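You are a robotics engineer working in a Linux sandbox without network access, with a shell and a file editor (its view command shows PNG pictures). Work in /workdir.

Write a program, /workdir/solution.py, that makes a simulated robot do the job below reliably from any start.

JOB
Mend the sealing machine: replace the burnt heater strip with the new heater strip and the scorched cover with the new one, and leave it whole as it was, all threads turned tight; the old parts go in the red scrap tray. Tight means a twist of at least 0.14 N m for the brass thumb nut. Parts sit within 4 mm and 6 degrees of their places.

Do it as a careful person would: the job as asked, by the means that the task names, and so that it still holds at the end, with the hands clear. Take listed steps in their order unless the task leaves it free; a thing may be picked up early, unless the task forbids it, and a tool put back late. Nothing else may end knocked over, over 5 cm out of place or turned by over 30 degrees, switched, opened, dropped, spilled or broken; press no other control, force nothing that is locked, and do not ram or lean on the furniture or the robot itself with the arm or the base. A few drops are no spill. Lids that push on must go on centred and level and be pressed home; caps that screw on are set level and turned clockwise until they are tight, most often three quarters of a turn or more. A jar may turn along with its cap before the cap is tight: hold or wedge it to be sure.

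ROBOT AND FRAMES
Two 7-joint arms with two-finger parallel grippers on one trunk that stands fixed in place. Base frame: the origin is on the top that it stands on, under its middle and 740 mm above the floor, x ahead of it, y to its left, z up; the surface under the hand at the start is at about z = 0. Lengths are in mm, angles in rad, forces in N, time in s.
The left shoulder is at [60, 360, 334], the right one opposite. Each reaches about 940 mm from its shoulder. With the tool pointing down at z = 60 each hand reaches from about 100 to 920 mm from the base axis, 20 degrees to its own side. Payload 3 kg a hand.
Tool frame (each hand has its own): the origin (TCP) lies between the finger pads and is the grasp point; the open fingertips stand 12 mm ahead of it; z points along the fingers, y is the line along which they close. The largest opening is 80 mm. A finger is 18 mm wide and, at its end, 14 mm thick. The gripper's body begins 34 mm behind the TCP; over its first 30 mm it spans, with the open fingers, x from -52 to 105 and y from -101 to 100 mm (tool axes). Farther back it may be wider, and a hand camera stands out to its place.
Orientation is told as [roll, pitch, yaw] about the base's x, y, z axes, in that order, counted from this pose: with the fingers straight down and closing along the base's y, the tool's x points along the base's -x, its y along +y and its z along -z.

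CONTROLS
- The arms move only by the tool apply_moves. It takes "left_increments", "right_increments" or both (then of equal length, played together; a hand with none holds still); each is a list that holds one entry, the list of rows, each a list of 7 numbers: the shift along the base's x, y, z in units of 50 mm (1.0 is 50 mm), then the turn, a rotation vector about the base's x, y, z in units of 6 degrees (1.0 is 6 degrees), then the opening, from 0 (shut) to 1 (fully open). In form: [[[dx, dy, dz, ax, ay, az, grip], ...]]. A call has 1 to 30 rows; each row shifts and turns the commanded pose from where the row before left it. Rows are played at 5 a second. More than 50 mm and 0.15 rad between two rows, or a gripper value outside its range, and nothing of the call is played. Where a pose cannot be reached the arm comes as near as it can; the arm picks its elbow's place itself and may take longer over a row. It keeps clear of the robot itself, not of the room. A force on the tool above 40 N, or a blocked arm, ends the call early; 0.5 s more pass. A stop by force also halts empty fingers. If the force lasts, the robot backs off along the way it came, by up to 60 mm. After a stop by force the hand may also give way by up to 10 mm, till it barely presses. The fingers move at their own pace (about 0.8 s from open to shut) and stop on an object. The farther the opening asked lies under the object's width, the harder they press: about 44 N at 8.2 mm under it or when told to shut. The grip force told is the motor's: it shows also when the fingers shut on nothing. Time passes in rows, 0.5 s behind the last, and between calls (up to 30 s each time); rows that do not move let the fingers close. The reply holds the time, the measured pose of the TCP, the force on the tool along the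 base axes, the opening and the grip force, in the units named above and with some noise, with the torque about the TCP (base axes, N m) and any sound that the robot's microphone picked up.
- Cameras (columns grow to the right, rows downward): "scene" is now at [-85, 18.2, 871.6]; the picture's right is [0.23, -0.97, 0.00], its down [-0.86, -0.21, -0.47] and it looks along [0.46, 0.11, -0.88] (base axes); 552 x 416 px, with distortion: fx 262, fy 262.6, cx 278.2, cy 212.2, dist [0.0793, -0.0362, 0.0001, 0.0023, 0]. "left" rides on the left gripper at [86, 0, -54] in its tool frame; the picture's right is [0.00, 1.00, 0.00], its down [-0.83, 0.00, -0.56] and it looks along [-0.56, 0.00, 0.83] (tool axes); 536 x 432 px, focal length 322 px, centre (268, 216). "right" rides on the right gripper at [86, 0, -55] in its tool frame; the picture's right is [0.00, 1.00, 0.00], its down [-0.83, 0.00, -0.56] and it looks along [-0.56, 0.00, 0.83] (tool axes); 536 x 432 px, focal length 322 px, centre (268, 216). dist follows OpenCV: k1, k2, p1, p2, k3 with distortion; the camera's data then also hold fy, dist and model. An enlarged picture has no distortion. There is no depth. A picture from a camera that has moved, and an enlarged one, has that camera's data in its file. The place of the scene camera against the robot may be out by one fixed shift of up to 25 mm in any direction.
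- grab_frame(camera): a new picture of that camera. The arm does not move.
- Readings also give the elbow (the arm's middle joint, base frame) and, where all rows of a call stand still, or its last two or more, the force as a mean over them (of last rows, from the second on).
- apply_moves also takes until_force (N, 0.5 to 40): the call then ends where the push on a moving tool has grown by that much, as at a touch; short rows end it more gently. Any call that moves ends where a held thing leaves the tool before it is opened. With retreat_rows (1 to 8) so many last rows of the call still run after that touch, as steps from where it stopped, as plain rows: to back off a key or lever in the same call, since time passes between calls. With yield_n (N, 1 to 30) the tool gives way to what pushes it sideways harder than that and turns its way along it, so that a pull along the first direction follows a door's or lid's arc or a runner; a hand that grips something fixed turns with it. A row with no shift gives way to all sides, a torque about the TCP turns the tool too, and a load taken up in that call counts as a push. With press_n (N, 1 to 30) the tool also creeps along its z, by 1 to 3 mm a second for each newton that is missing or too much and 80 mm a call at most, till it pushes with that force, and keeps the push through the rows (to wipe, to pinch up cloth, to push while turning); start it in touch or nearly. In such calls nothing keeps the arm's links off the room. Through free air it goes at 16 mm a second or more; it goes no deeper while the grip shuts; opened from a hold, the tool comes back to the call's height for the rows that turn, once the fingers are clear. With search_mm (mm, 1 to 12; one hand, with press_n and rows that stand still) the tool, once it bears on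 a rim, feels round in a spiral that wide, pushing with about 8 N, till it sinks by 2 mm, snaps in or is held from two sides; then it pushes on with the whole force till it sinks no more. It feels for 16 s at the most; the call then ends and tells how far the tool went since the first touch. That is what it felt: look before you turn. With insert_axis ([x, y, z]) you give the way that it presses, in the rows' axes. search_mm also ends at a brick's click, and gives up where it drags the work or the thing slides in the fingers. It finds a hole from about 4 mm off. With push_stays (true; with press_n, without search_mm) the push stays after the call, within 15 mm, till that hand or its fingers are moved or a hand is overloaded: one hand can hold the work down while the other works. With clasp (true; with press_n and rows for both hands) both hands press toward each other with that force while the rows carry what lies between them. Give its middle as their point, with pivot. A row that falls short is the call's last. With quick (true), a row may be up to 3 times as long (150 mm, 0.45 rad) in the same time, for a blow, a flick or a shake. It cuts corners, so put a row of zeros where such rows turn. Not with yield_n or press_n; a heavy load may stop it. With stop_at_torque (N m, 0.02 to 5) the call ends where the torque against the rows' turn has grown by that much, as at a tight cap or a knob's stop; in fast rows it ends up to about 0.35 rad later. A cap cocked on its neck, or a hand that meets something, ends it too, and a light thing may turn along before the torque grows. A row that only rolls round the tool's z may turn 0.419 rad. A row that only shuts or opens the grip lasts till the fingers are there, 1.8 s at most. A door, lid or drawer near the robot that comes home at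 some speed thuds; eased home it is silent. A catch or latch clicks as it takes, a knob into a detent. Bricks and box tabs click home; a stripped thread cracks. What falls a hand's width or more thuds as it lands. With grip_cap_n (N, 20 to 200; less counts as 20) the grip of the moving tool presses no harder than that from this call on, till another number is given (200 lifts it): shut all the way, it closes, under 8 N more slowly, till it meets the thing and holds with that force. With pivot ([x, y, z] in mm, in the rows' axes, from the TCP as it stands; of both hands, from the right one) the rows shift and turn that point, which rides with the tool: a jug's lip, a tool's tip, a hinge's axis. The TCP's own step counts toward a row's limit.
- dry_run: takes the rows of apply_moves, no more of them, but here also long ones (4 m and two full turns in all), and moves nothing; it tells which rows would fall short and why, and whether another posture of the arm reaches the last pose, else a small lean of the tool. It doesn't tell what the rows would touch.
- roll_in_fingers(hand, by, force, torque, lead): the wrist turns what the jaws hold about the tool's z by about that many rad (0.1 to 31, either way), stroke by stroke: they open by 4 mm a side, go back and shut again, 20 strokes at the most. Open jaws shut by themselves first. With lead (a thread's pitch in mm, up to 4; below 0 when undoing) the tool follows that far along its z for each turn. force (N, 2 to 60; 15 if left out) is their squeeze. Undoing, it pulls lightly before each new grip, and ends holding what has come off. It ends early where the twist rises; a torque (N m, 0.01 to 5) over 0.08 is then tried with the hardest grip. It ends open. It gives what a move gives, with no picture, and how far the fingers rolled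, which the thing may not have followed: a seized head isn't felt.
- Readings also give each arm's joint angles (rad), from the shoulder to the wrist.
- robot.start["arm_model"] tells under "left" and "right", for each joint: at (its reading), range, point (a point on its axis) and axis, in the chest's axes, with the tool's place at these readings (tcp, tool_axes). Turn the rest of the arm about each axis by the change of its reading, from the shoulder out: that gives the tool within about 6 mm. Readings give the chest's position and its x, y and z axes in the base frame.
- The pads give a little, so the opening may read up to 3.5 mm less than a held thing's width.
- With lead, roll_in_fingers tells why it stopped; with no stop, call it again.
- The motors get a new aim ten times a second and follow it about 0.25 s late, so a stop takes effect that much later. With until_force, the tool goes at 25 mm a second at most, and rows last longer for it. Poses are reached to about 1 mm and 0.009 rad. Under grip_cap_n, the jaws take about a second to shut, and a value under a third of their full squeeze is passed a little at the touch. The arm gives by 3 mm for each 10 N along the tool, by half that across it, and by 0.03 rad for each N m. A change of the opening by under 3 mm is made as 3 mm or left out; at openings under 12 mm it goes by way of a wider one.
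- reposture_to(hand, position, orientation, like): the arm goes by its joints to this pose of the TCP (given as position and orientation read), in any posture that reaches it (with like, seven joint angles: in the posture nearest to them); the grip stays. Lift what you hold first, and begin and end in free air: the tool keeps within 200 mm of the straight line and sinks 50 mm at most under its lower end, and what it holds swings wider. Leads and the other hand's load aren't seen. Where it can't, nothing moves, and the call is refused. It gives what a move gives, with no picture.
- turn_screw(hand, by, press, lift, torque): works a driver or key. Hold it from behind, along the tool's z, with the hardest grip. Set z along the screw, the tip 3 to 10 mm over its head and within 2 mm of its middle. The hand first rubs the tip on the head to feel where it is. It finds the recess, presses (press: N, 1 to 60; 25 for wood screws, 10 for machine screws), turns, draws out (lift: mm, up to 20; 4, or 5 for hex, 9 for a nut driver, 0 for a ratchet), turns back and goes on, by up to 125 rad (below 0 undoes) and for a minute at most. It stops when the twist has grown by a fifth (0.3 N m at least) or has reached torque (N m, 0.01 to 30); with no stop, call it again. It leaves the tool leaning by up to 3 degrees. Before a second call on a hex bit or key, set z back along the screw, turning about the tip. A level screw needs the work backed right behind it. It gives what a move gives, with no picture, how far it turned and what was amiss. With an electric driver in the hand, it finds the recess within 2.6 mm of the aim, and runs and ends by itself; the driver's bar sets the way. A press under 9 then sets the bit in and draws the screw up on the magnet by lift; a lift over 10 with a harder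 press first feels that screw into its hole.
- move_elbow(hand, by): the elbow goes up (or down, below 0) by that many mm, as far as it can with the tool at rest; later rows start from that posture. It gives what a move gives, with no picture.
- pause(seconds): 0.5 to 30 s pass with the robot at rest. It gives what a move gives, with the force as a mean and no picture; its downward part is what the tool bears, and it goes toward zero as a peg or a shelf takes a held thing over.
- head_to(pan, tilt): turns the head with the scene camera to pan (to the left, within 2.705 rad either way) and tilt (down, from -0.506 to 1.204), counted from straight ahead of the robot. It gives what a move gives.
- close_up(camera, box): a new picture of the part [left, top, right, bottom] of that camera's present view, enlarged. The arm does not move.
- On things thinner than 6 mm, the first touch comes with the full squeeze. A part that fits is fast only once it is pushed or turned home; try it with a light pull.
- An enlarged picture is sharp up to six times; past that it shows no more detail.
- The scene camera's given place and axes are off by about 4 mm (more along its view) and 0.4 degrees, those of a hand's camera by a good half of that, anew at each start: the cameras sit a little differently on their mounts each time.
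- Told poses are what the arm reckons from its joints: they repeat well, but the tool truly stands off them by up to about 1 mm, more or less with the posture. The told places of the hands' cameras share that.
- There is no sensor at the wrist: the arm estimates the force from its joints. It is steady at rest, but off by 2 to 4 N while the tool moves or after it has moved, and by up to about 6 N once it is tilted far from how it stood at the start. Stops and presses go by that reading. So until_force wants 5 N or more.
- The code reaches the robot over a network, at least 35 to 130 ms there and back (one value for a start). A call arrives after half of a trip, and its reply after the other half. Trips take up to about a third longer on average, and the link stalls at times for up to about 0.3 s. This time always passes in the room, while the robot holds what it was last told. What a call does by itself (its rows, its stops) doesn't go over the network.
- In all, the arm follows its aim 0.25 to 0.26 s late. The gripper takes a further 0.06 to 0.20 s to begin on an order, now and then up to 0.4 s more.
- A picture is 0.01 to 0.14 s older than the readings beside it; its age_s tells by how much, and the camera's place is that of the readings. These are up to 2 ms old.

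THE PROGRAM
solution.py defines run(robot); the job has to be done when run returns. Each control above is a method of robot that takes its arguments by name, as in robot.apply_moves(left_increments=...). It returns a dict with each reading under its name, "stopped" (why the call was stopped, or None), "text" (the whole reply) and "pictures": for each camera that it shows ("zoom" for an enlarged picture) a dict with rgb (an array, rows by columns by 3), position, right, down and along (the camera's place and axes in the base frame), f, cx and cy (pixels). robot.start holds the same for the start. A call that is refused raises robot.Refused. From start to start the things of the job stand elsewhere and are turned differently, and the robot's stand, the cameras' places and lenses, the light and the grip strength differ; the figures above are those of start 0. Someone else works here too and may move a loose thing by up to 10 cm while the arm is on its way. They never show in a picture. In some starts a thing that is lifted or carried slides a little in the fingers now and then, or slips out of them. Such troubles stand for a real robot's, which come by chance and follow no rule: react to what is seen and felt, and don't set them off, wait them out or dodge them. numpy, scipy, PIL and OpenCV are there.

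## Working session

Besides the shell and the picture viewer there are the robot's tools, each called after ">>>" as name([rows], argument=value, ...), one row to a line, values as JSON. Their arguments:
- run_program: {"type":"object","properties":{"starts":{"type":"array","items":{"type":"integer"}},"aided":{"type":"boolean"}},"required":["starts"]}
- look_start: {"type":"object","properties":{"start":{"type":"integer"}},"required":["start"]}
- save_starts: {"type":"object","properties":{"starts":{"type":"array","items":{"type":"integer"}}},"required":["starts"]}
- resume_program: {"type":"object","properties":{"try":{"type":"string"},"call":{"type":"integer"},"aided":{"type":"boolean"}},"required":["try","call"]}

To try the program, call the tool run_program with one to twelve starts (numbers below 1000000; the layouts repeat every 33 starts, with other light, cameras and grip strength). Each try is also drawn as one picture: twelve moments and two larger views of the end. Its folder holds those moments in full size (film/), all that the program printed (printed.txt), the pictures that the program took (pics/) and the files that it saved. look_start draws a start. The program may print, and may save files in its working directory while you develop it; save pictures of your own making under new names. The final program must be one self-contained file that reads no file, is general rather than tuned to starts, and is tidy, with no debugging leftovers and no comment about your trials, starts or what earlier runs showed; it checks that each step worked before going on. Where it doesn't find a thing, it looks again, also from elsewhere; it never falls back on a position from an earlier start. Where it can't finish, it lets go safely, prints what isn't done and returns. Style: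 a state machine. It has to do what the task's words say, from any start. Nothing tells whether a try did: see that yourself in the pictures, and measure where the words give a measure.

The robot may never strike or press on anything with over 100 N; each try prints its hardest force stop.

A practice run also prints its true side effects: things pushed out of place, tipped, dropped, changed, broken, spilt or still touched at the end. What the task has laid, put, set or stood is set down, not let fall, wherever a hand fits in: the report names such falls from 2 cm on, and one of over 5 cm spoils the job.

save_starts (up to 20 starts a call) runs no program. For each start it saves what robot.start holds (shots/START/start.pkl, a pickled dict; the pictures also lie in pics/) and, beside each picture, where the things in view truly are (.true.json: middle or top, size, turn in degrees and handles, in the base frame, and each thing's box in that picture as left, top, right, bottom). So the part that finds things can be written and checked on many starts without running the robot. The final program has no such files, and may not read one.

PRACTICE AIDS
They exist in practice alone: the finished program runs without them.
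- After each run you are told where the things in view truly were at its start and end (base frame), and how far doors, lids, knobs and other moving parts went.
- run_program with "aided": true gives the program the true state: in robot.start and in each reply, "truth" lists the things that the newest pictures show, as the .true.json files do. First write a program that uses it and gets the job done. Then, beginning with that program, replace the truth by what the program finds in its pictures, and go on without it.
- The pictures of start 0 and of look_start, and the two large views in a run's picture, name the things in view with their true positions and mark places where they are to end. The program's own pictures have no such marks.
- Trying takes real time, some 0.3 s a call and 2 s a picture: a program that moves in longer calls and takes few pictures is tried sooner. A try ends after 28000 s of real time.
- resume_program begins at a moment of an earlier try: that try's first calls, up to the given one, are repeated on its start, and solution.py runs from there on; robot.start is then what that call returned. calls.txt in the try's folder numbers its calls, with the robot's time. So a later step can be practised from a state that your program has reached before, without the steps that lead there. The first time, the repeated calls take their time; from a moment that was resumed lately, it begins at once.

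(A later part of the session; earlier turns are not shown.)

View /workdir/pics/m.png

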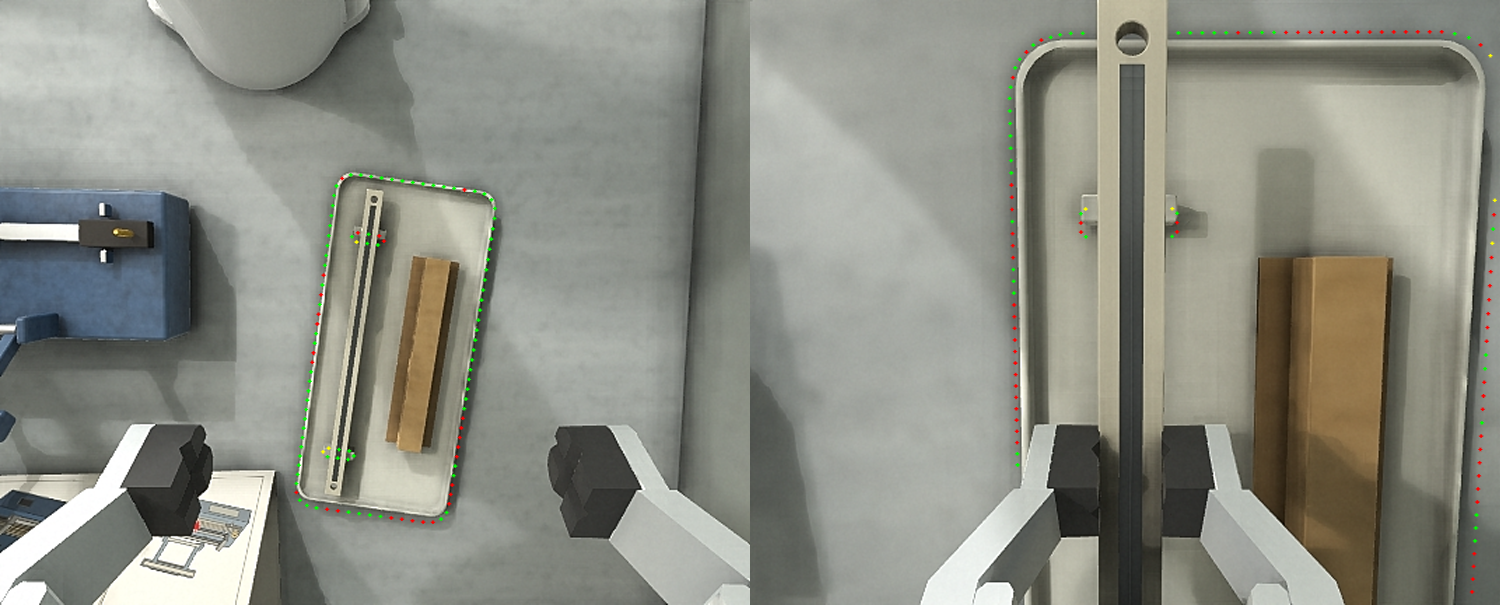

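View /workdir/pics/m.png

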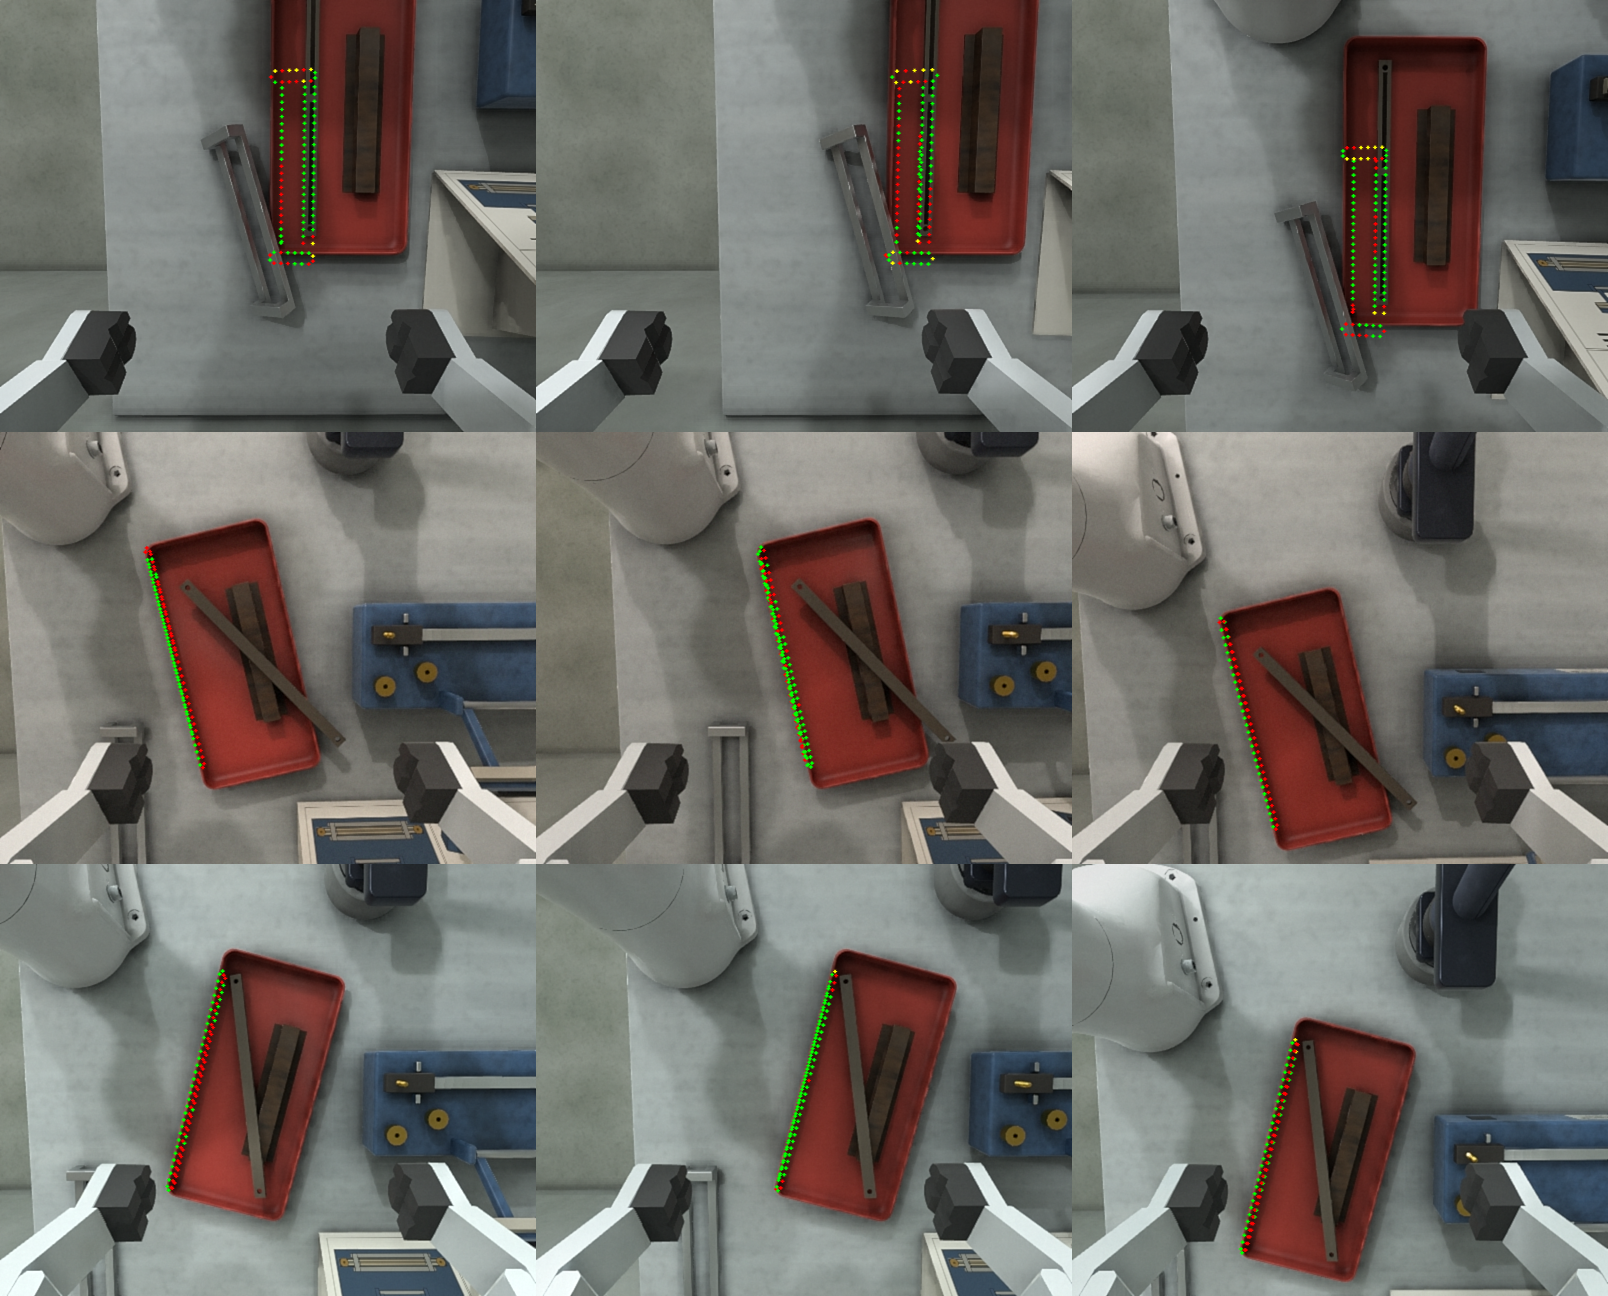

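View /workdir/pics/m.png

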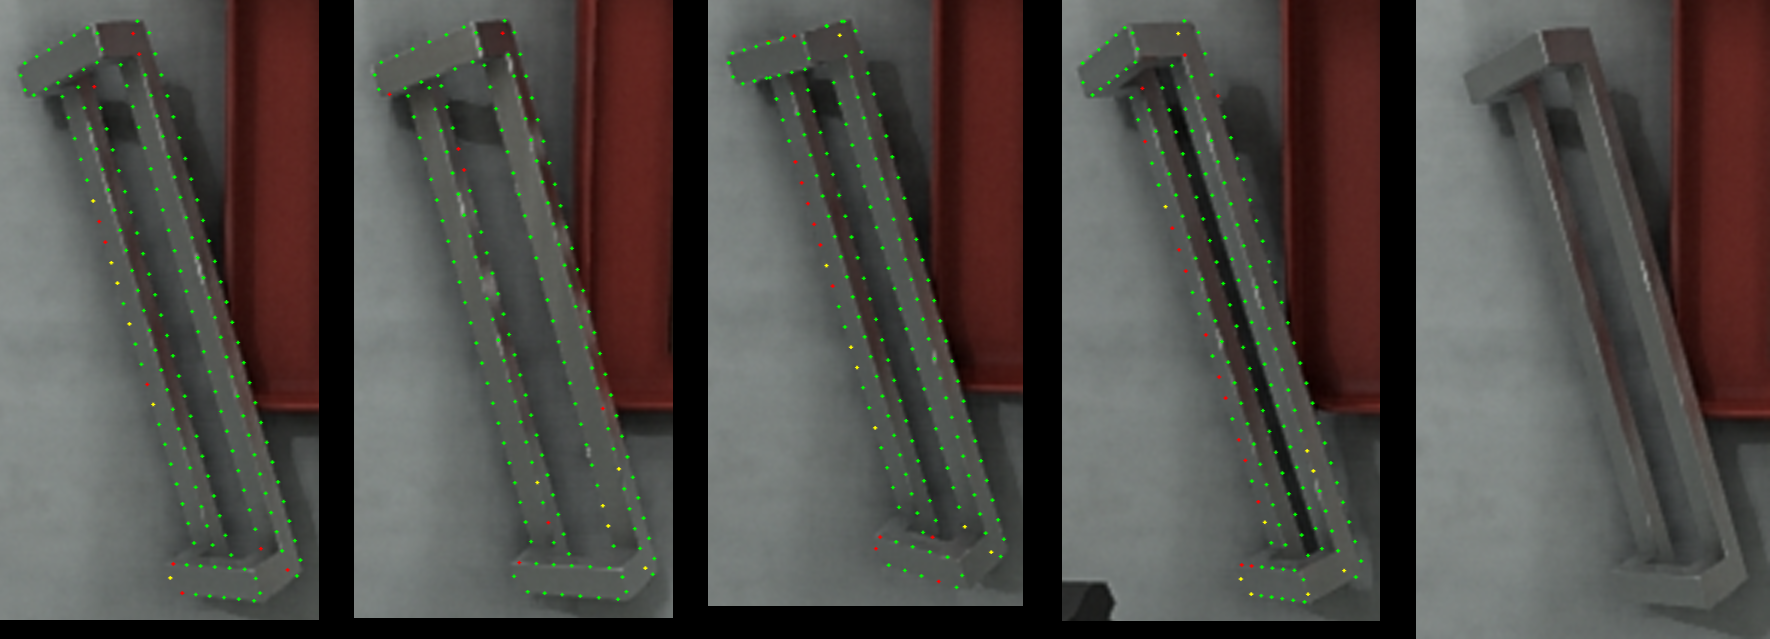

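```bash
cd /workdir && wc -l src/* && cat src/a_geometry.py src/b_things.py
```

```text
  154 src/a_geometry.py
  151 src/b_things.py
  248 src/c_vision.py
  179 src/d_hand.py
  149 src/e_room.py
  158 src/f_looking.py
  135 src/g_handling.py
  447 src/h_job.py
 1621 total
"""Mend the bar sealer: exchange its heater strip and its cover, and put the old ones in the scrap tray.

Lengths are in mm. A pose is a 4 x 4 matrix. Every part has its origin in the middle of its underside and its x along
its length. The sealer's origin is on the table under the middle of the jaw, and its hinge lies toward its -y.
"""
import itertools
import re
from collections import Counter, namedtuple

import cv2
import numpy as np
from scipy.fft import fft2, ifft2, next_fast_len
from scipy.ndimage import gaussian_filter1d, maximum_filter, maximum_filter1d
from scipy.spatial import ConvexHull
from scipy.spatial.transform import Rotation

# ------------------------------------------------------------------------------------------------------------ poses

FINGERS_DOWN = np.diag([-1.0, 1.0, -1.0])
inv = np.linalg.inv


def rigid(turn=np.eye(3), place=(0, 0, 0)):
    pose = np.eye(4)
    pose[:3, :3], pose[:3, 3] = turn, place
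    return pose


def flat(x=0.0, y=0.0, z=0.0, yaw=0.0):
    """A level pose, turned by yaw degrees."""
    return rigid(Rotation.from_euler("z", yaw, degrees=True).as_matrix(), (x, y, z))


def nudge(step):
    """The pose for a shift (three lengths) and a turn (a rotation vector in degrees)."""
    return rigid(Rotation.from_rotvec(step[3:], degrees=True).as_matrix(), step[:3])


def tool_at(x=0.0, y=0.0, z=0.0, yaw=0.0, lean=0.0):
    """A tool pose with the fingers down; a lean tips them toward the camera's side, so it looks more steeply down."""
    return rigid(Rotation.from_euler("ZY", [yaw, lean], degrees=True).as_matrix() @ FINGERS_DOWN, (x, y, z))


def moved(pose, points):
    return np.asarray(points, float) @ pose[:3, :3].T + pose[:3, 3]


def raised(pose, by):
    return flat(z=by) @ pose


def backed(pose, by):
    """A tool pose drawn back along its own axis."""
    return pose @ flat(z=-by)


def pitched(degrees):
    return nudge([0, 0, 0, 0, degrees, 0])


def rolled(degrees):
    return nudge([0, 0, 0, degrees, 0, 0])


def level(pose, height):
    return flat(*pose[:2, 3], height, heading(pose))


def heading(pose):
    return np.degrees(np.arctan2(pose[1, 0], pose[0, 0]))


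def tilt(pose):
    return np.degrees(np.arccos(min(pose[2, 2], 1)))


def wrap(angle, period=360):
    return (angle + period / 2) % period - period / 2


def turn_between(start, end):
    return Rotation.from_matrix(end[:3, :3] @ start[:3, :3].T).as_rotvec()


def distance(one, other):
    """How far apart two poses are, seen from above."""
    return np.linalg.norm(one[:2, 3] - other[:2, 3])


def unit(vectors):
    return vectors / np.maximum(np.linalg.norm(vectors, axis=-1, keepdims=True), 1e-9)


# ----------------------------------------------------------------------------------------------------------- shapes

Edge = namedtuple("Edge", "start end face other_face radius")


class Solid:
    """A convex piece of a thing. It hides what lies behind it, and its edges are looked for in the pictures."""

    def __init__(self, corners, edges=(), opaque=True):
        self.corners, self.edges = np.array(corners, float), list(edges)
        self.planes = np.unique(ConvexHull(self.corners).equations.round(6), axis=0) if opaque else None

    def placed(self, pose):
        edges = [Edge(*moved(pose, edge[:2]), *moved(rigid(pose[:3, :3]), edge[2:4]), edge.radius)
                 for edge in self.edges]
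        return Solid(moved(pose, self.corners), edges, self.planes is not None)


def prism(outline, low, high, radius=0.0, edges="all"):
    """An upright prism on an anticlockwise outline. With no height it is a mark on a surface."""
    outline, up = np.array(outline, float), np.array([0.0, 0.0, 1.0])
    foot, top = (np.c_[outline, np.full(len(outline), z)] for z in (low, high))
    sides = unit(np.cross(np.roll(top, -1, 0) - top, up))
    found = []
    for i in range(len(outline) if edges else 0):
        j = (i + 1) % len(outline)
        found.append(Edge(top[i], top[j], up, sides[i], radius))
        if edges == "all" and high > low:
            found += [Edge(foot[i], foot[j], -up, sides[i], radius), Edge(foot[j], top[j], sides[i], sides[j], radius)]
    return Solid(np.r_[foot, top], found, high > low)


def box(x, y, z, **style):
    (x0, x1), (y0, y1) = sorted(x), sorted(y)
    return prism([(x0, y0), (x1, y0), (x1, y1), (x0, y1)], *z, **style)


def drum(x, y, across, z, **style):
    angles = np.linspace(0, 2 * np.pi, 16, endpoint=False)
    return prism(np.c_[np.cos(angles), np.sin(angles)] * across / 1.987 + (x, y), *z, **style)


def block(x, y, z):
    return Solid(list(itertools.product(x, y, z)))


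def both(half):
    return -half, half


def corners_of(solids):
    return np.concatenate([solid.corners for solid in solids])


def skin(solids, spacing=9.0):
    """Points spread over the edges and faces of the solids."""
    lines = [np.linspace(a, b, int(np.linalg.norm(b - a) / spacing) + 2)
             for solid in solids if solid.planes is not None for face in ConvexHull(solid.corners).simplices
             for a, b in itertools.combinations(solid.corners[face], 2)]
    points = np.concatenate([corners_of(solids), *lines])
    return points[np.unique(np.rint(points / spacing), axis=0, return_index=True)[1]]
# ----------------------------------------------------------------------------------------------------------- things

SIDES = (-1, 1)
STUD_AT, STUD_TOP, DECK, TRAY_FLOOR, RESTS = 128.0, 81.5, 52.0, 6.0, 18.0
SURFACES = (0.0, TRAY_FLOOR, RESTS, 22.0, DECK, 62.0, 67.0)
THREAD_PITCH, THREAD_LENGTH = 0.8, 5.0

# Where the fingers take a part: along it toward the camera, above its underside, the tool's lean, the opening
# before, the opening that is read once they hold it, and how high the sides are that they hold.
Hold = namedtuple("Hold", "along height lean opening width side")
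# solids give the edges; face is the half length, half width and height of a patch with the thing's own colour, and
# tint is that colour against the table's, as log(red / green) and log(blue / green); grain is the step of a search;
# frame is the pose in which the shape has the upright thing.
Shape = namedtuple("Shape", "solids face tint grain hold frame", defaults=(None, np.eye(4)))
UPSIDE_DOWN = 6


class Part:
    """A thing, with a shape for each way that it may lie. lie is the number of the present one; 0 is upright."""

    def __init__(self, name, shapes, seat=None):
        self.name, self.kind, self.shapes, self.seat = name, name.split()[-1], shapes, seat
        self.assume(0)

    def assume(self, lie):
        self.lie = lie % len(self.shapes)
        self.solids, self.face, self.tint, self.grain, self.hold, self.frame = self.shapes[self.lie]
        corners = corners_of(self.solids)
        self.bulk, self.length = block(*zip(corners.min(0), corners.max(0))), np.ptp(corners[:, 0])
        self.round = self.kind == "nut" and not self.lie


def all_lies(upright):
    """A long part's shapes: upright, then rolled about its length in steps of 30 degrees and pinched at the top."""
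    shapes = [upright]
    waist = skin([solid for solid in upright.solids if np.ptp(solid.corners[:, 0]) > 100], 2)
    for roll in map(rolled, range(30, 360, 30)):
        _, y, z = moved(roll, waist).T
        upper, lowest = y[z > z.max() - 14], moved(roll, corners_of(upright.solids))[:, 2].min()
        frame, top = flat(0, -(upper.min() + upper.max()) / 2, -lowest) @ roll, z.max() - lowest
        hold = upright.hold._replace(height=top, opening=np.ptp(upper) + 15, width=np.ptp(upper), side=top)
        shapes.append(upright._replace(solids=[solid.placed(frame) for solid in upright.solids], hold=hold, frame=frame,
                                       face=upright.face and (upright.face[0], 5, top)))
    return shapes


def strip_shapes(lean):
    holes = [drum(s * STUD_AT, 0, 6.6, (0, 0)) for s in SIDES]
    solids = [box(both(136), both(7), (0, 5)), box(both(123), both(2.5), (5, 5))]
    solids += [hole.placed(side) for hole in holes for side in (flat(z=5), rolled(180))]
    return all_lies(Shape(solids, None, None, 1.4, Hold(lean + 5, 7.5, lean, 28, 13.0, 5)))


def cover_shapes(tint, lean):
    solids = [box(both(86), both(10.5), (2, 18)), box(both(86), both(21), (0, 2)),
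              box(both(86), both(8.5), (0, 0)).placed(rolled(180))]
    return all_lies(Shape(solids, (86, 10.5, 18), tint, 1.8, Hold(12, 18.5, lean, 38, 20.3, 18)))


def frame_shapes():
    solids = [box(both(102), (s * 12.4, s * 23), (0, 8), radius=0.6) for s in SIDES]
    solids += [box((s * 90, s * 102), both(23), (18, 24), radius=0.6, edges="top") for s in SIDES]
    solids += [box((s * 90, s * 102), (t * 12.4, t * 23), (8, 18), edges=None) for s in SIDES for t in SIDES]
    return all_lies(Shape(solids, None, None, 1.5, Hold(15, 13.5, 0, 64, 45.4, 8)))


def nut_shapes():
    body, on_side, brass = drum(0, 0, 21.7, (0, 14)), flat(-7, 0, 10) @ pitched(90), (0.25, -0.84)
    return [Shape([body, drum(0, 0, 5.2, (14, 14))], (8, 8, 14), brass, 1.2, Hold(0, 14, 0, 31, 20.2, 14)),
            Shape([body.placed(on_side)], (6, 6, 21), brass, 1.2, Hold(0, 14, 30, 34, 20.2, 15), on_side)]


def sealer_shapes(parts=()):
    solids = [box(both(150), (-85, 35), (1.8, DECK), radius=4.1), box(both(88), both(6.1), (DECK, 62))]
    for s in SIDES:
        solids += [box((s * 88, s * 141), both(10.5), (DECK, 62), radius=1), drum(s * STUD_AT, 0, 5, (62, 80)),
                   box((s * 56.3, s * 64), (-63.4, -82.5), (DECK, 88), radius=2)]
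        solids += [box((s * 103.5, s * 108), (t * 13.6, t * 23), (DECK, 62), radius=1.3) for t in SIDES]
    solids += [solid.placed(part.seat) for part in parts for solid in part.solids]
    return [Shape(solids, None, (-0.22, 0.25), 2.6)]


def tray_shapes(length, width, height, tint=None, rests=()):
    x, y = length / 2, width / 2
    rim = [(sx * (x - 16) + 16 * np.cos(a), sy * (y - 16) + 16 * np.sin(a))
           for k, (sx, sy) in enumerate([(1, 1), (-1, 1), (-1, -1), (1, -1)])
           for a in np.linspace(k, k + 1, 4) * np.pi / 2]
    solids = [prism(rim, height, height), block(both(x), both(y), (0, TRAY_FLOOR)), *rests]
    for s in SIDES:
        solids += [block(both(x), (s * (y - 4.5), s * y), (0, height)),
                   block((s * (x - 4.5), s * x), both(y), (0, height))]
    return [Shape(solids, (x - 4.5, y - 4.5, height), tint, 2.6)]


SEALER = Part("sealer", sealer_shapes())
TRAY = Part("scrap tray", tray_shapes(309, 149, 22, (0.94, -0.12)))
SPARES_TRAY = Part("spares tray", tray_shapes(299, 139, 16, rests=[block((s * 96, s * 104), (-50, -22), (0, RESTS))
                                                                   for s in SIDES]))
FRAME = Part("clip frame", frame_shapes(), flat(z=54))
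OLD_COVER = Part("scorched cover", cover_shapes((0.24, -0.19), 22), flat(z=DECK))
NEW_COVER = Part("new cover", cover_shapes((0.24, -0.37), 30), flat(z=DECK))
OLD_STRIP = Part("burnt strip", strip_shapes(22), flat(z=62))
NEW_STRIP = Part("new strip", strip_shapes(30), flat(z=62))
RIGHT_NUT = Part("right nut", nut_shapes(), flat(-STUD_AT, 0, 67))
LEFT_NUT = Part("left nut", nut_shapes(), flat(STUD_AT, 0, 67))
NUTS, STRIPS = (RIGHT_NUT, LEFT_NUT), (OLD_STRIP, NEW_STRIP)
SCRAP, SPARES = (OLD_COVER, OLD_STRIP), (NEW_STRIP, NEW_COVER)
AS_FOUND = (FRAME, OLD_COVER, OLD_STRIP, *NUTS)
WHOLE_SEALER = Part("whole sealer", sealer_shapes(AS_FOUND))
NUT_RESTS = (flat(-130, -56, DECK, -90), flat(-84, -40, DECK, -90))
STRIP_REST, COVER_REST = flat(0, -36, RESTS), flat(0, 26, TRAY_FLOOR)

# The sealer's raised arm.
SEALER_ARM = [Solid([(s * x, -73 - run + side, 82 + run + side) for x in (43.5, 55) for run in (0, 62)
                     for side in both(5.5)]) for s in SIDES]
SEALER_ARM += [block(both(56), (-77, -69), (78, 86)), block(both(82), (-152, -111), (124, 162))]
# The face of the leaflet, the room that it is given, and all the room behind the sealer that it may stand in.
LEAFLET = [box(both(210), (-303, 0), (-1, 0), edges="top").placed(nudge([0, 95, 0, -63.5, 0, 0]))]
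LEAFLET_ROOM = Solid([(x, y, z) for x in both(222) for y, z in ((108, 0), (-32, 280), (-55, 280), (-108, 0))])
BEHIND_SEALER = Solid([(x, y, z) for x in (-255, 285) for y, z in ((-150, 0), (-235, 280), (-450, 280), (-450, 0))])
# The walls behind and beside the table, the head's pole and the arms' feet, in the base frame.
FIXTURES = [block((640, 900), both(900), (0, 1200)), block(both(900), (690, 900), (0, 1200))]
FIXTURES += [drum(0, 0, 100, (0, 900), edges=None), *(drum(60, s * 360, 170, (0, 440), edges=None) for s in SIDES)]
# The room in which the shoulders turn. The arms keep clear of it by themselves, but their loads do not.
SHOULDERS = [Solid(corners_of([drum(60, s * 360, 170, (130, 440)), drum(60, s * 360, 290, (250, 440))])) for s in SIDES]

# How far the table reaches to the right of the robot and of the sealer; its top, the height of what lies on it, and
# that of all that may stand on it.
TABLE_RIGHT = (420.0, 530.0)
TABLE, LOW_THINGS, ALL_THINGS = (block(both(1500), both(1500), (-100, top)) for top in (0, 24, 280))

# The hand, in the tool's frame.
PAD_LINES = [((8.69, 9.48, 9.48), (9.09, 9.40, -4.93)), ((7.98, 8.06, -6.09), (-5.95, 8.05, -6.07)),
             ((-7.43, 0.99, -6.27), (-7.36, 7.28, -6.47)), ((8.00, 2.48, 9.98), (8.25, 12.92, 10.15)),
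             ((9.02, 14.26, 8.38), (9.00, 14.33, -4.57)), ((9.39, 1.00, -6.00), (9.72, 7.99, -6.24))]
HAND_BODY = [block(both(21), both(101), (-100, -36)), block((-52, -21), both(18), (-84, -47)),
             block((21, 111), both(20), (-90, -52)), drum(0, 0, 120, (-270, -100), edges=None)]


def pad_lines(opening):
    """The lines on the finger pads by which a hand's camera finds its own place."""
    ends = [(np.array(line) + (0, opening / 2, 0)) * (1, s, 1) for line in PAD_LINES for s in SIDES]
    return [Solid([], [Edge(a, b, np.array([1.0, 0, 0]), np.zeros(3), 0.0) for a, b in ends], opaque=False)]


def fingers(opening):
    half = opening / 2
    tips = [block(both(9), (s * half, s * (half + 14.3)), (-6.3, 12)) for s in SIDES]
    links = [Solid([(x, s * (half + y), z) for x in both(9.5)
                    for y, z in ((8, -6), (16, -5), (32, -22), (32, -36), (14, -36))]) for s in SIDES]
    return tips + links
```

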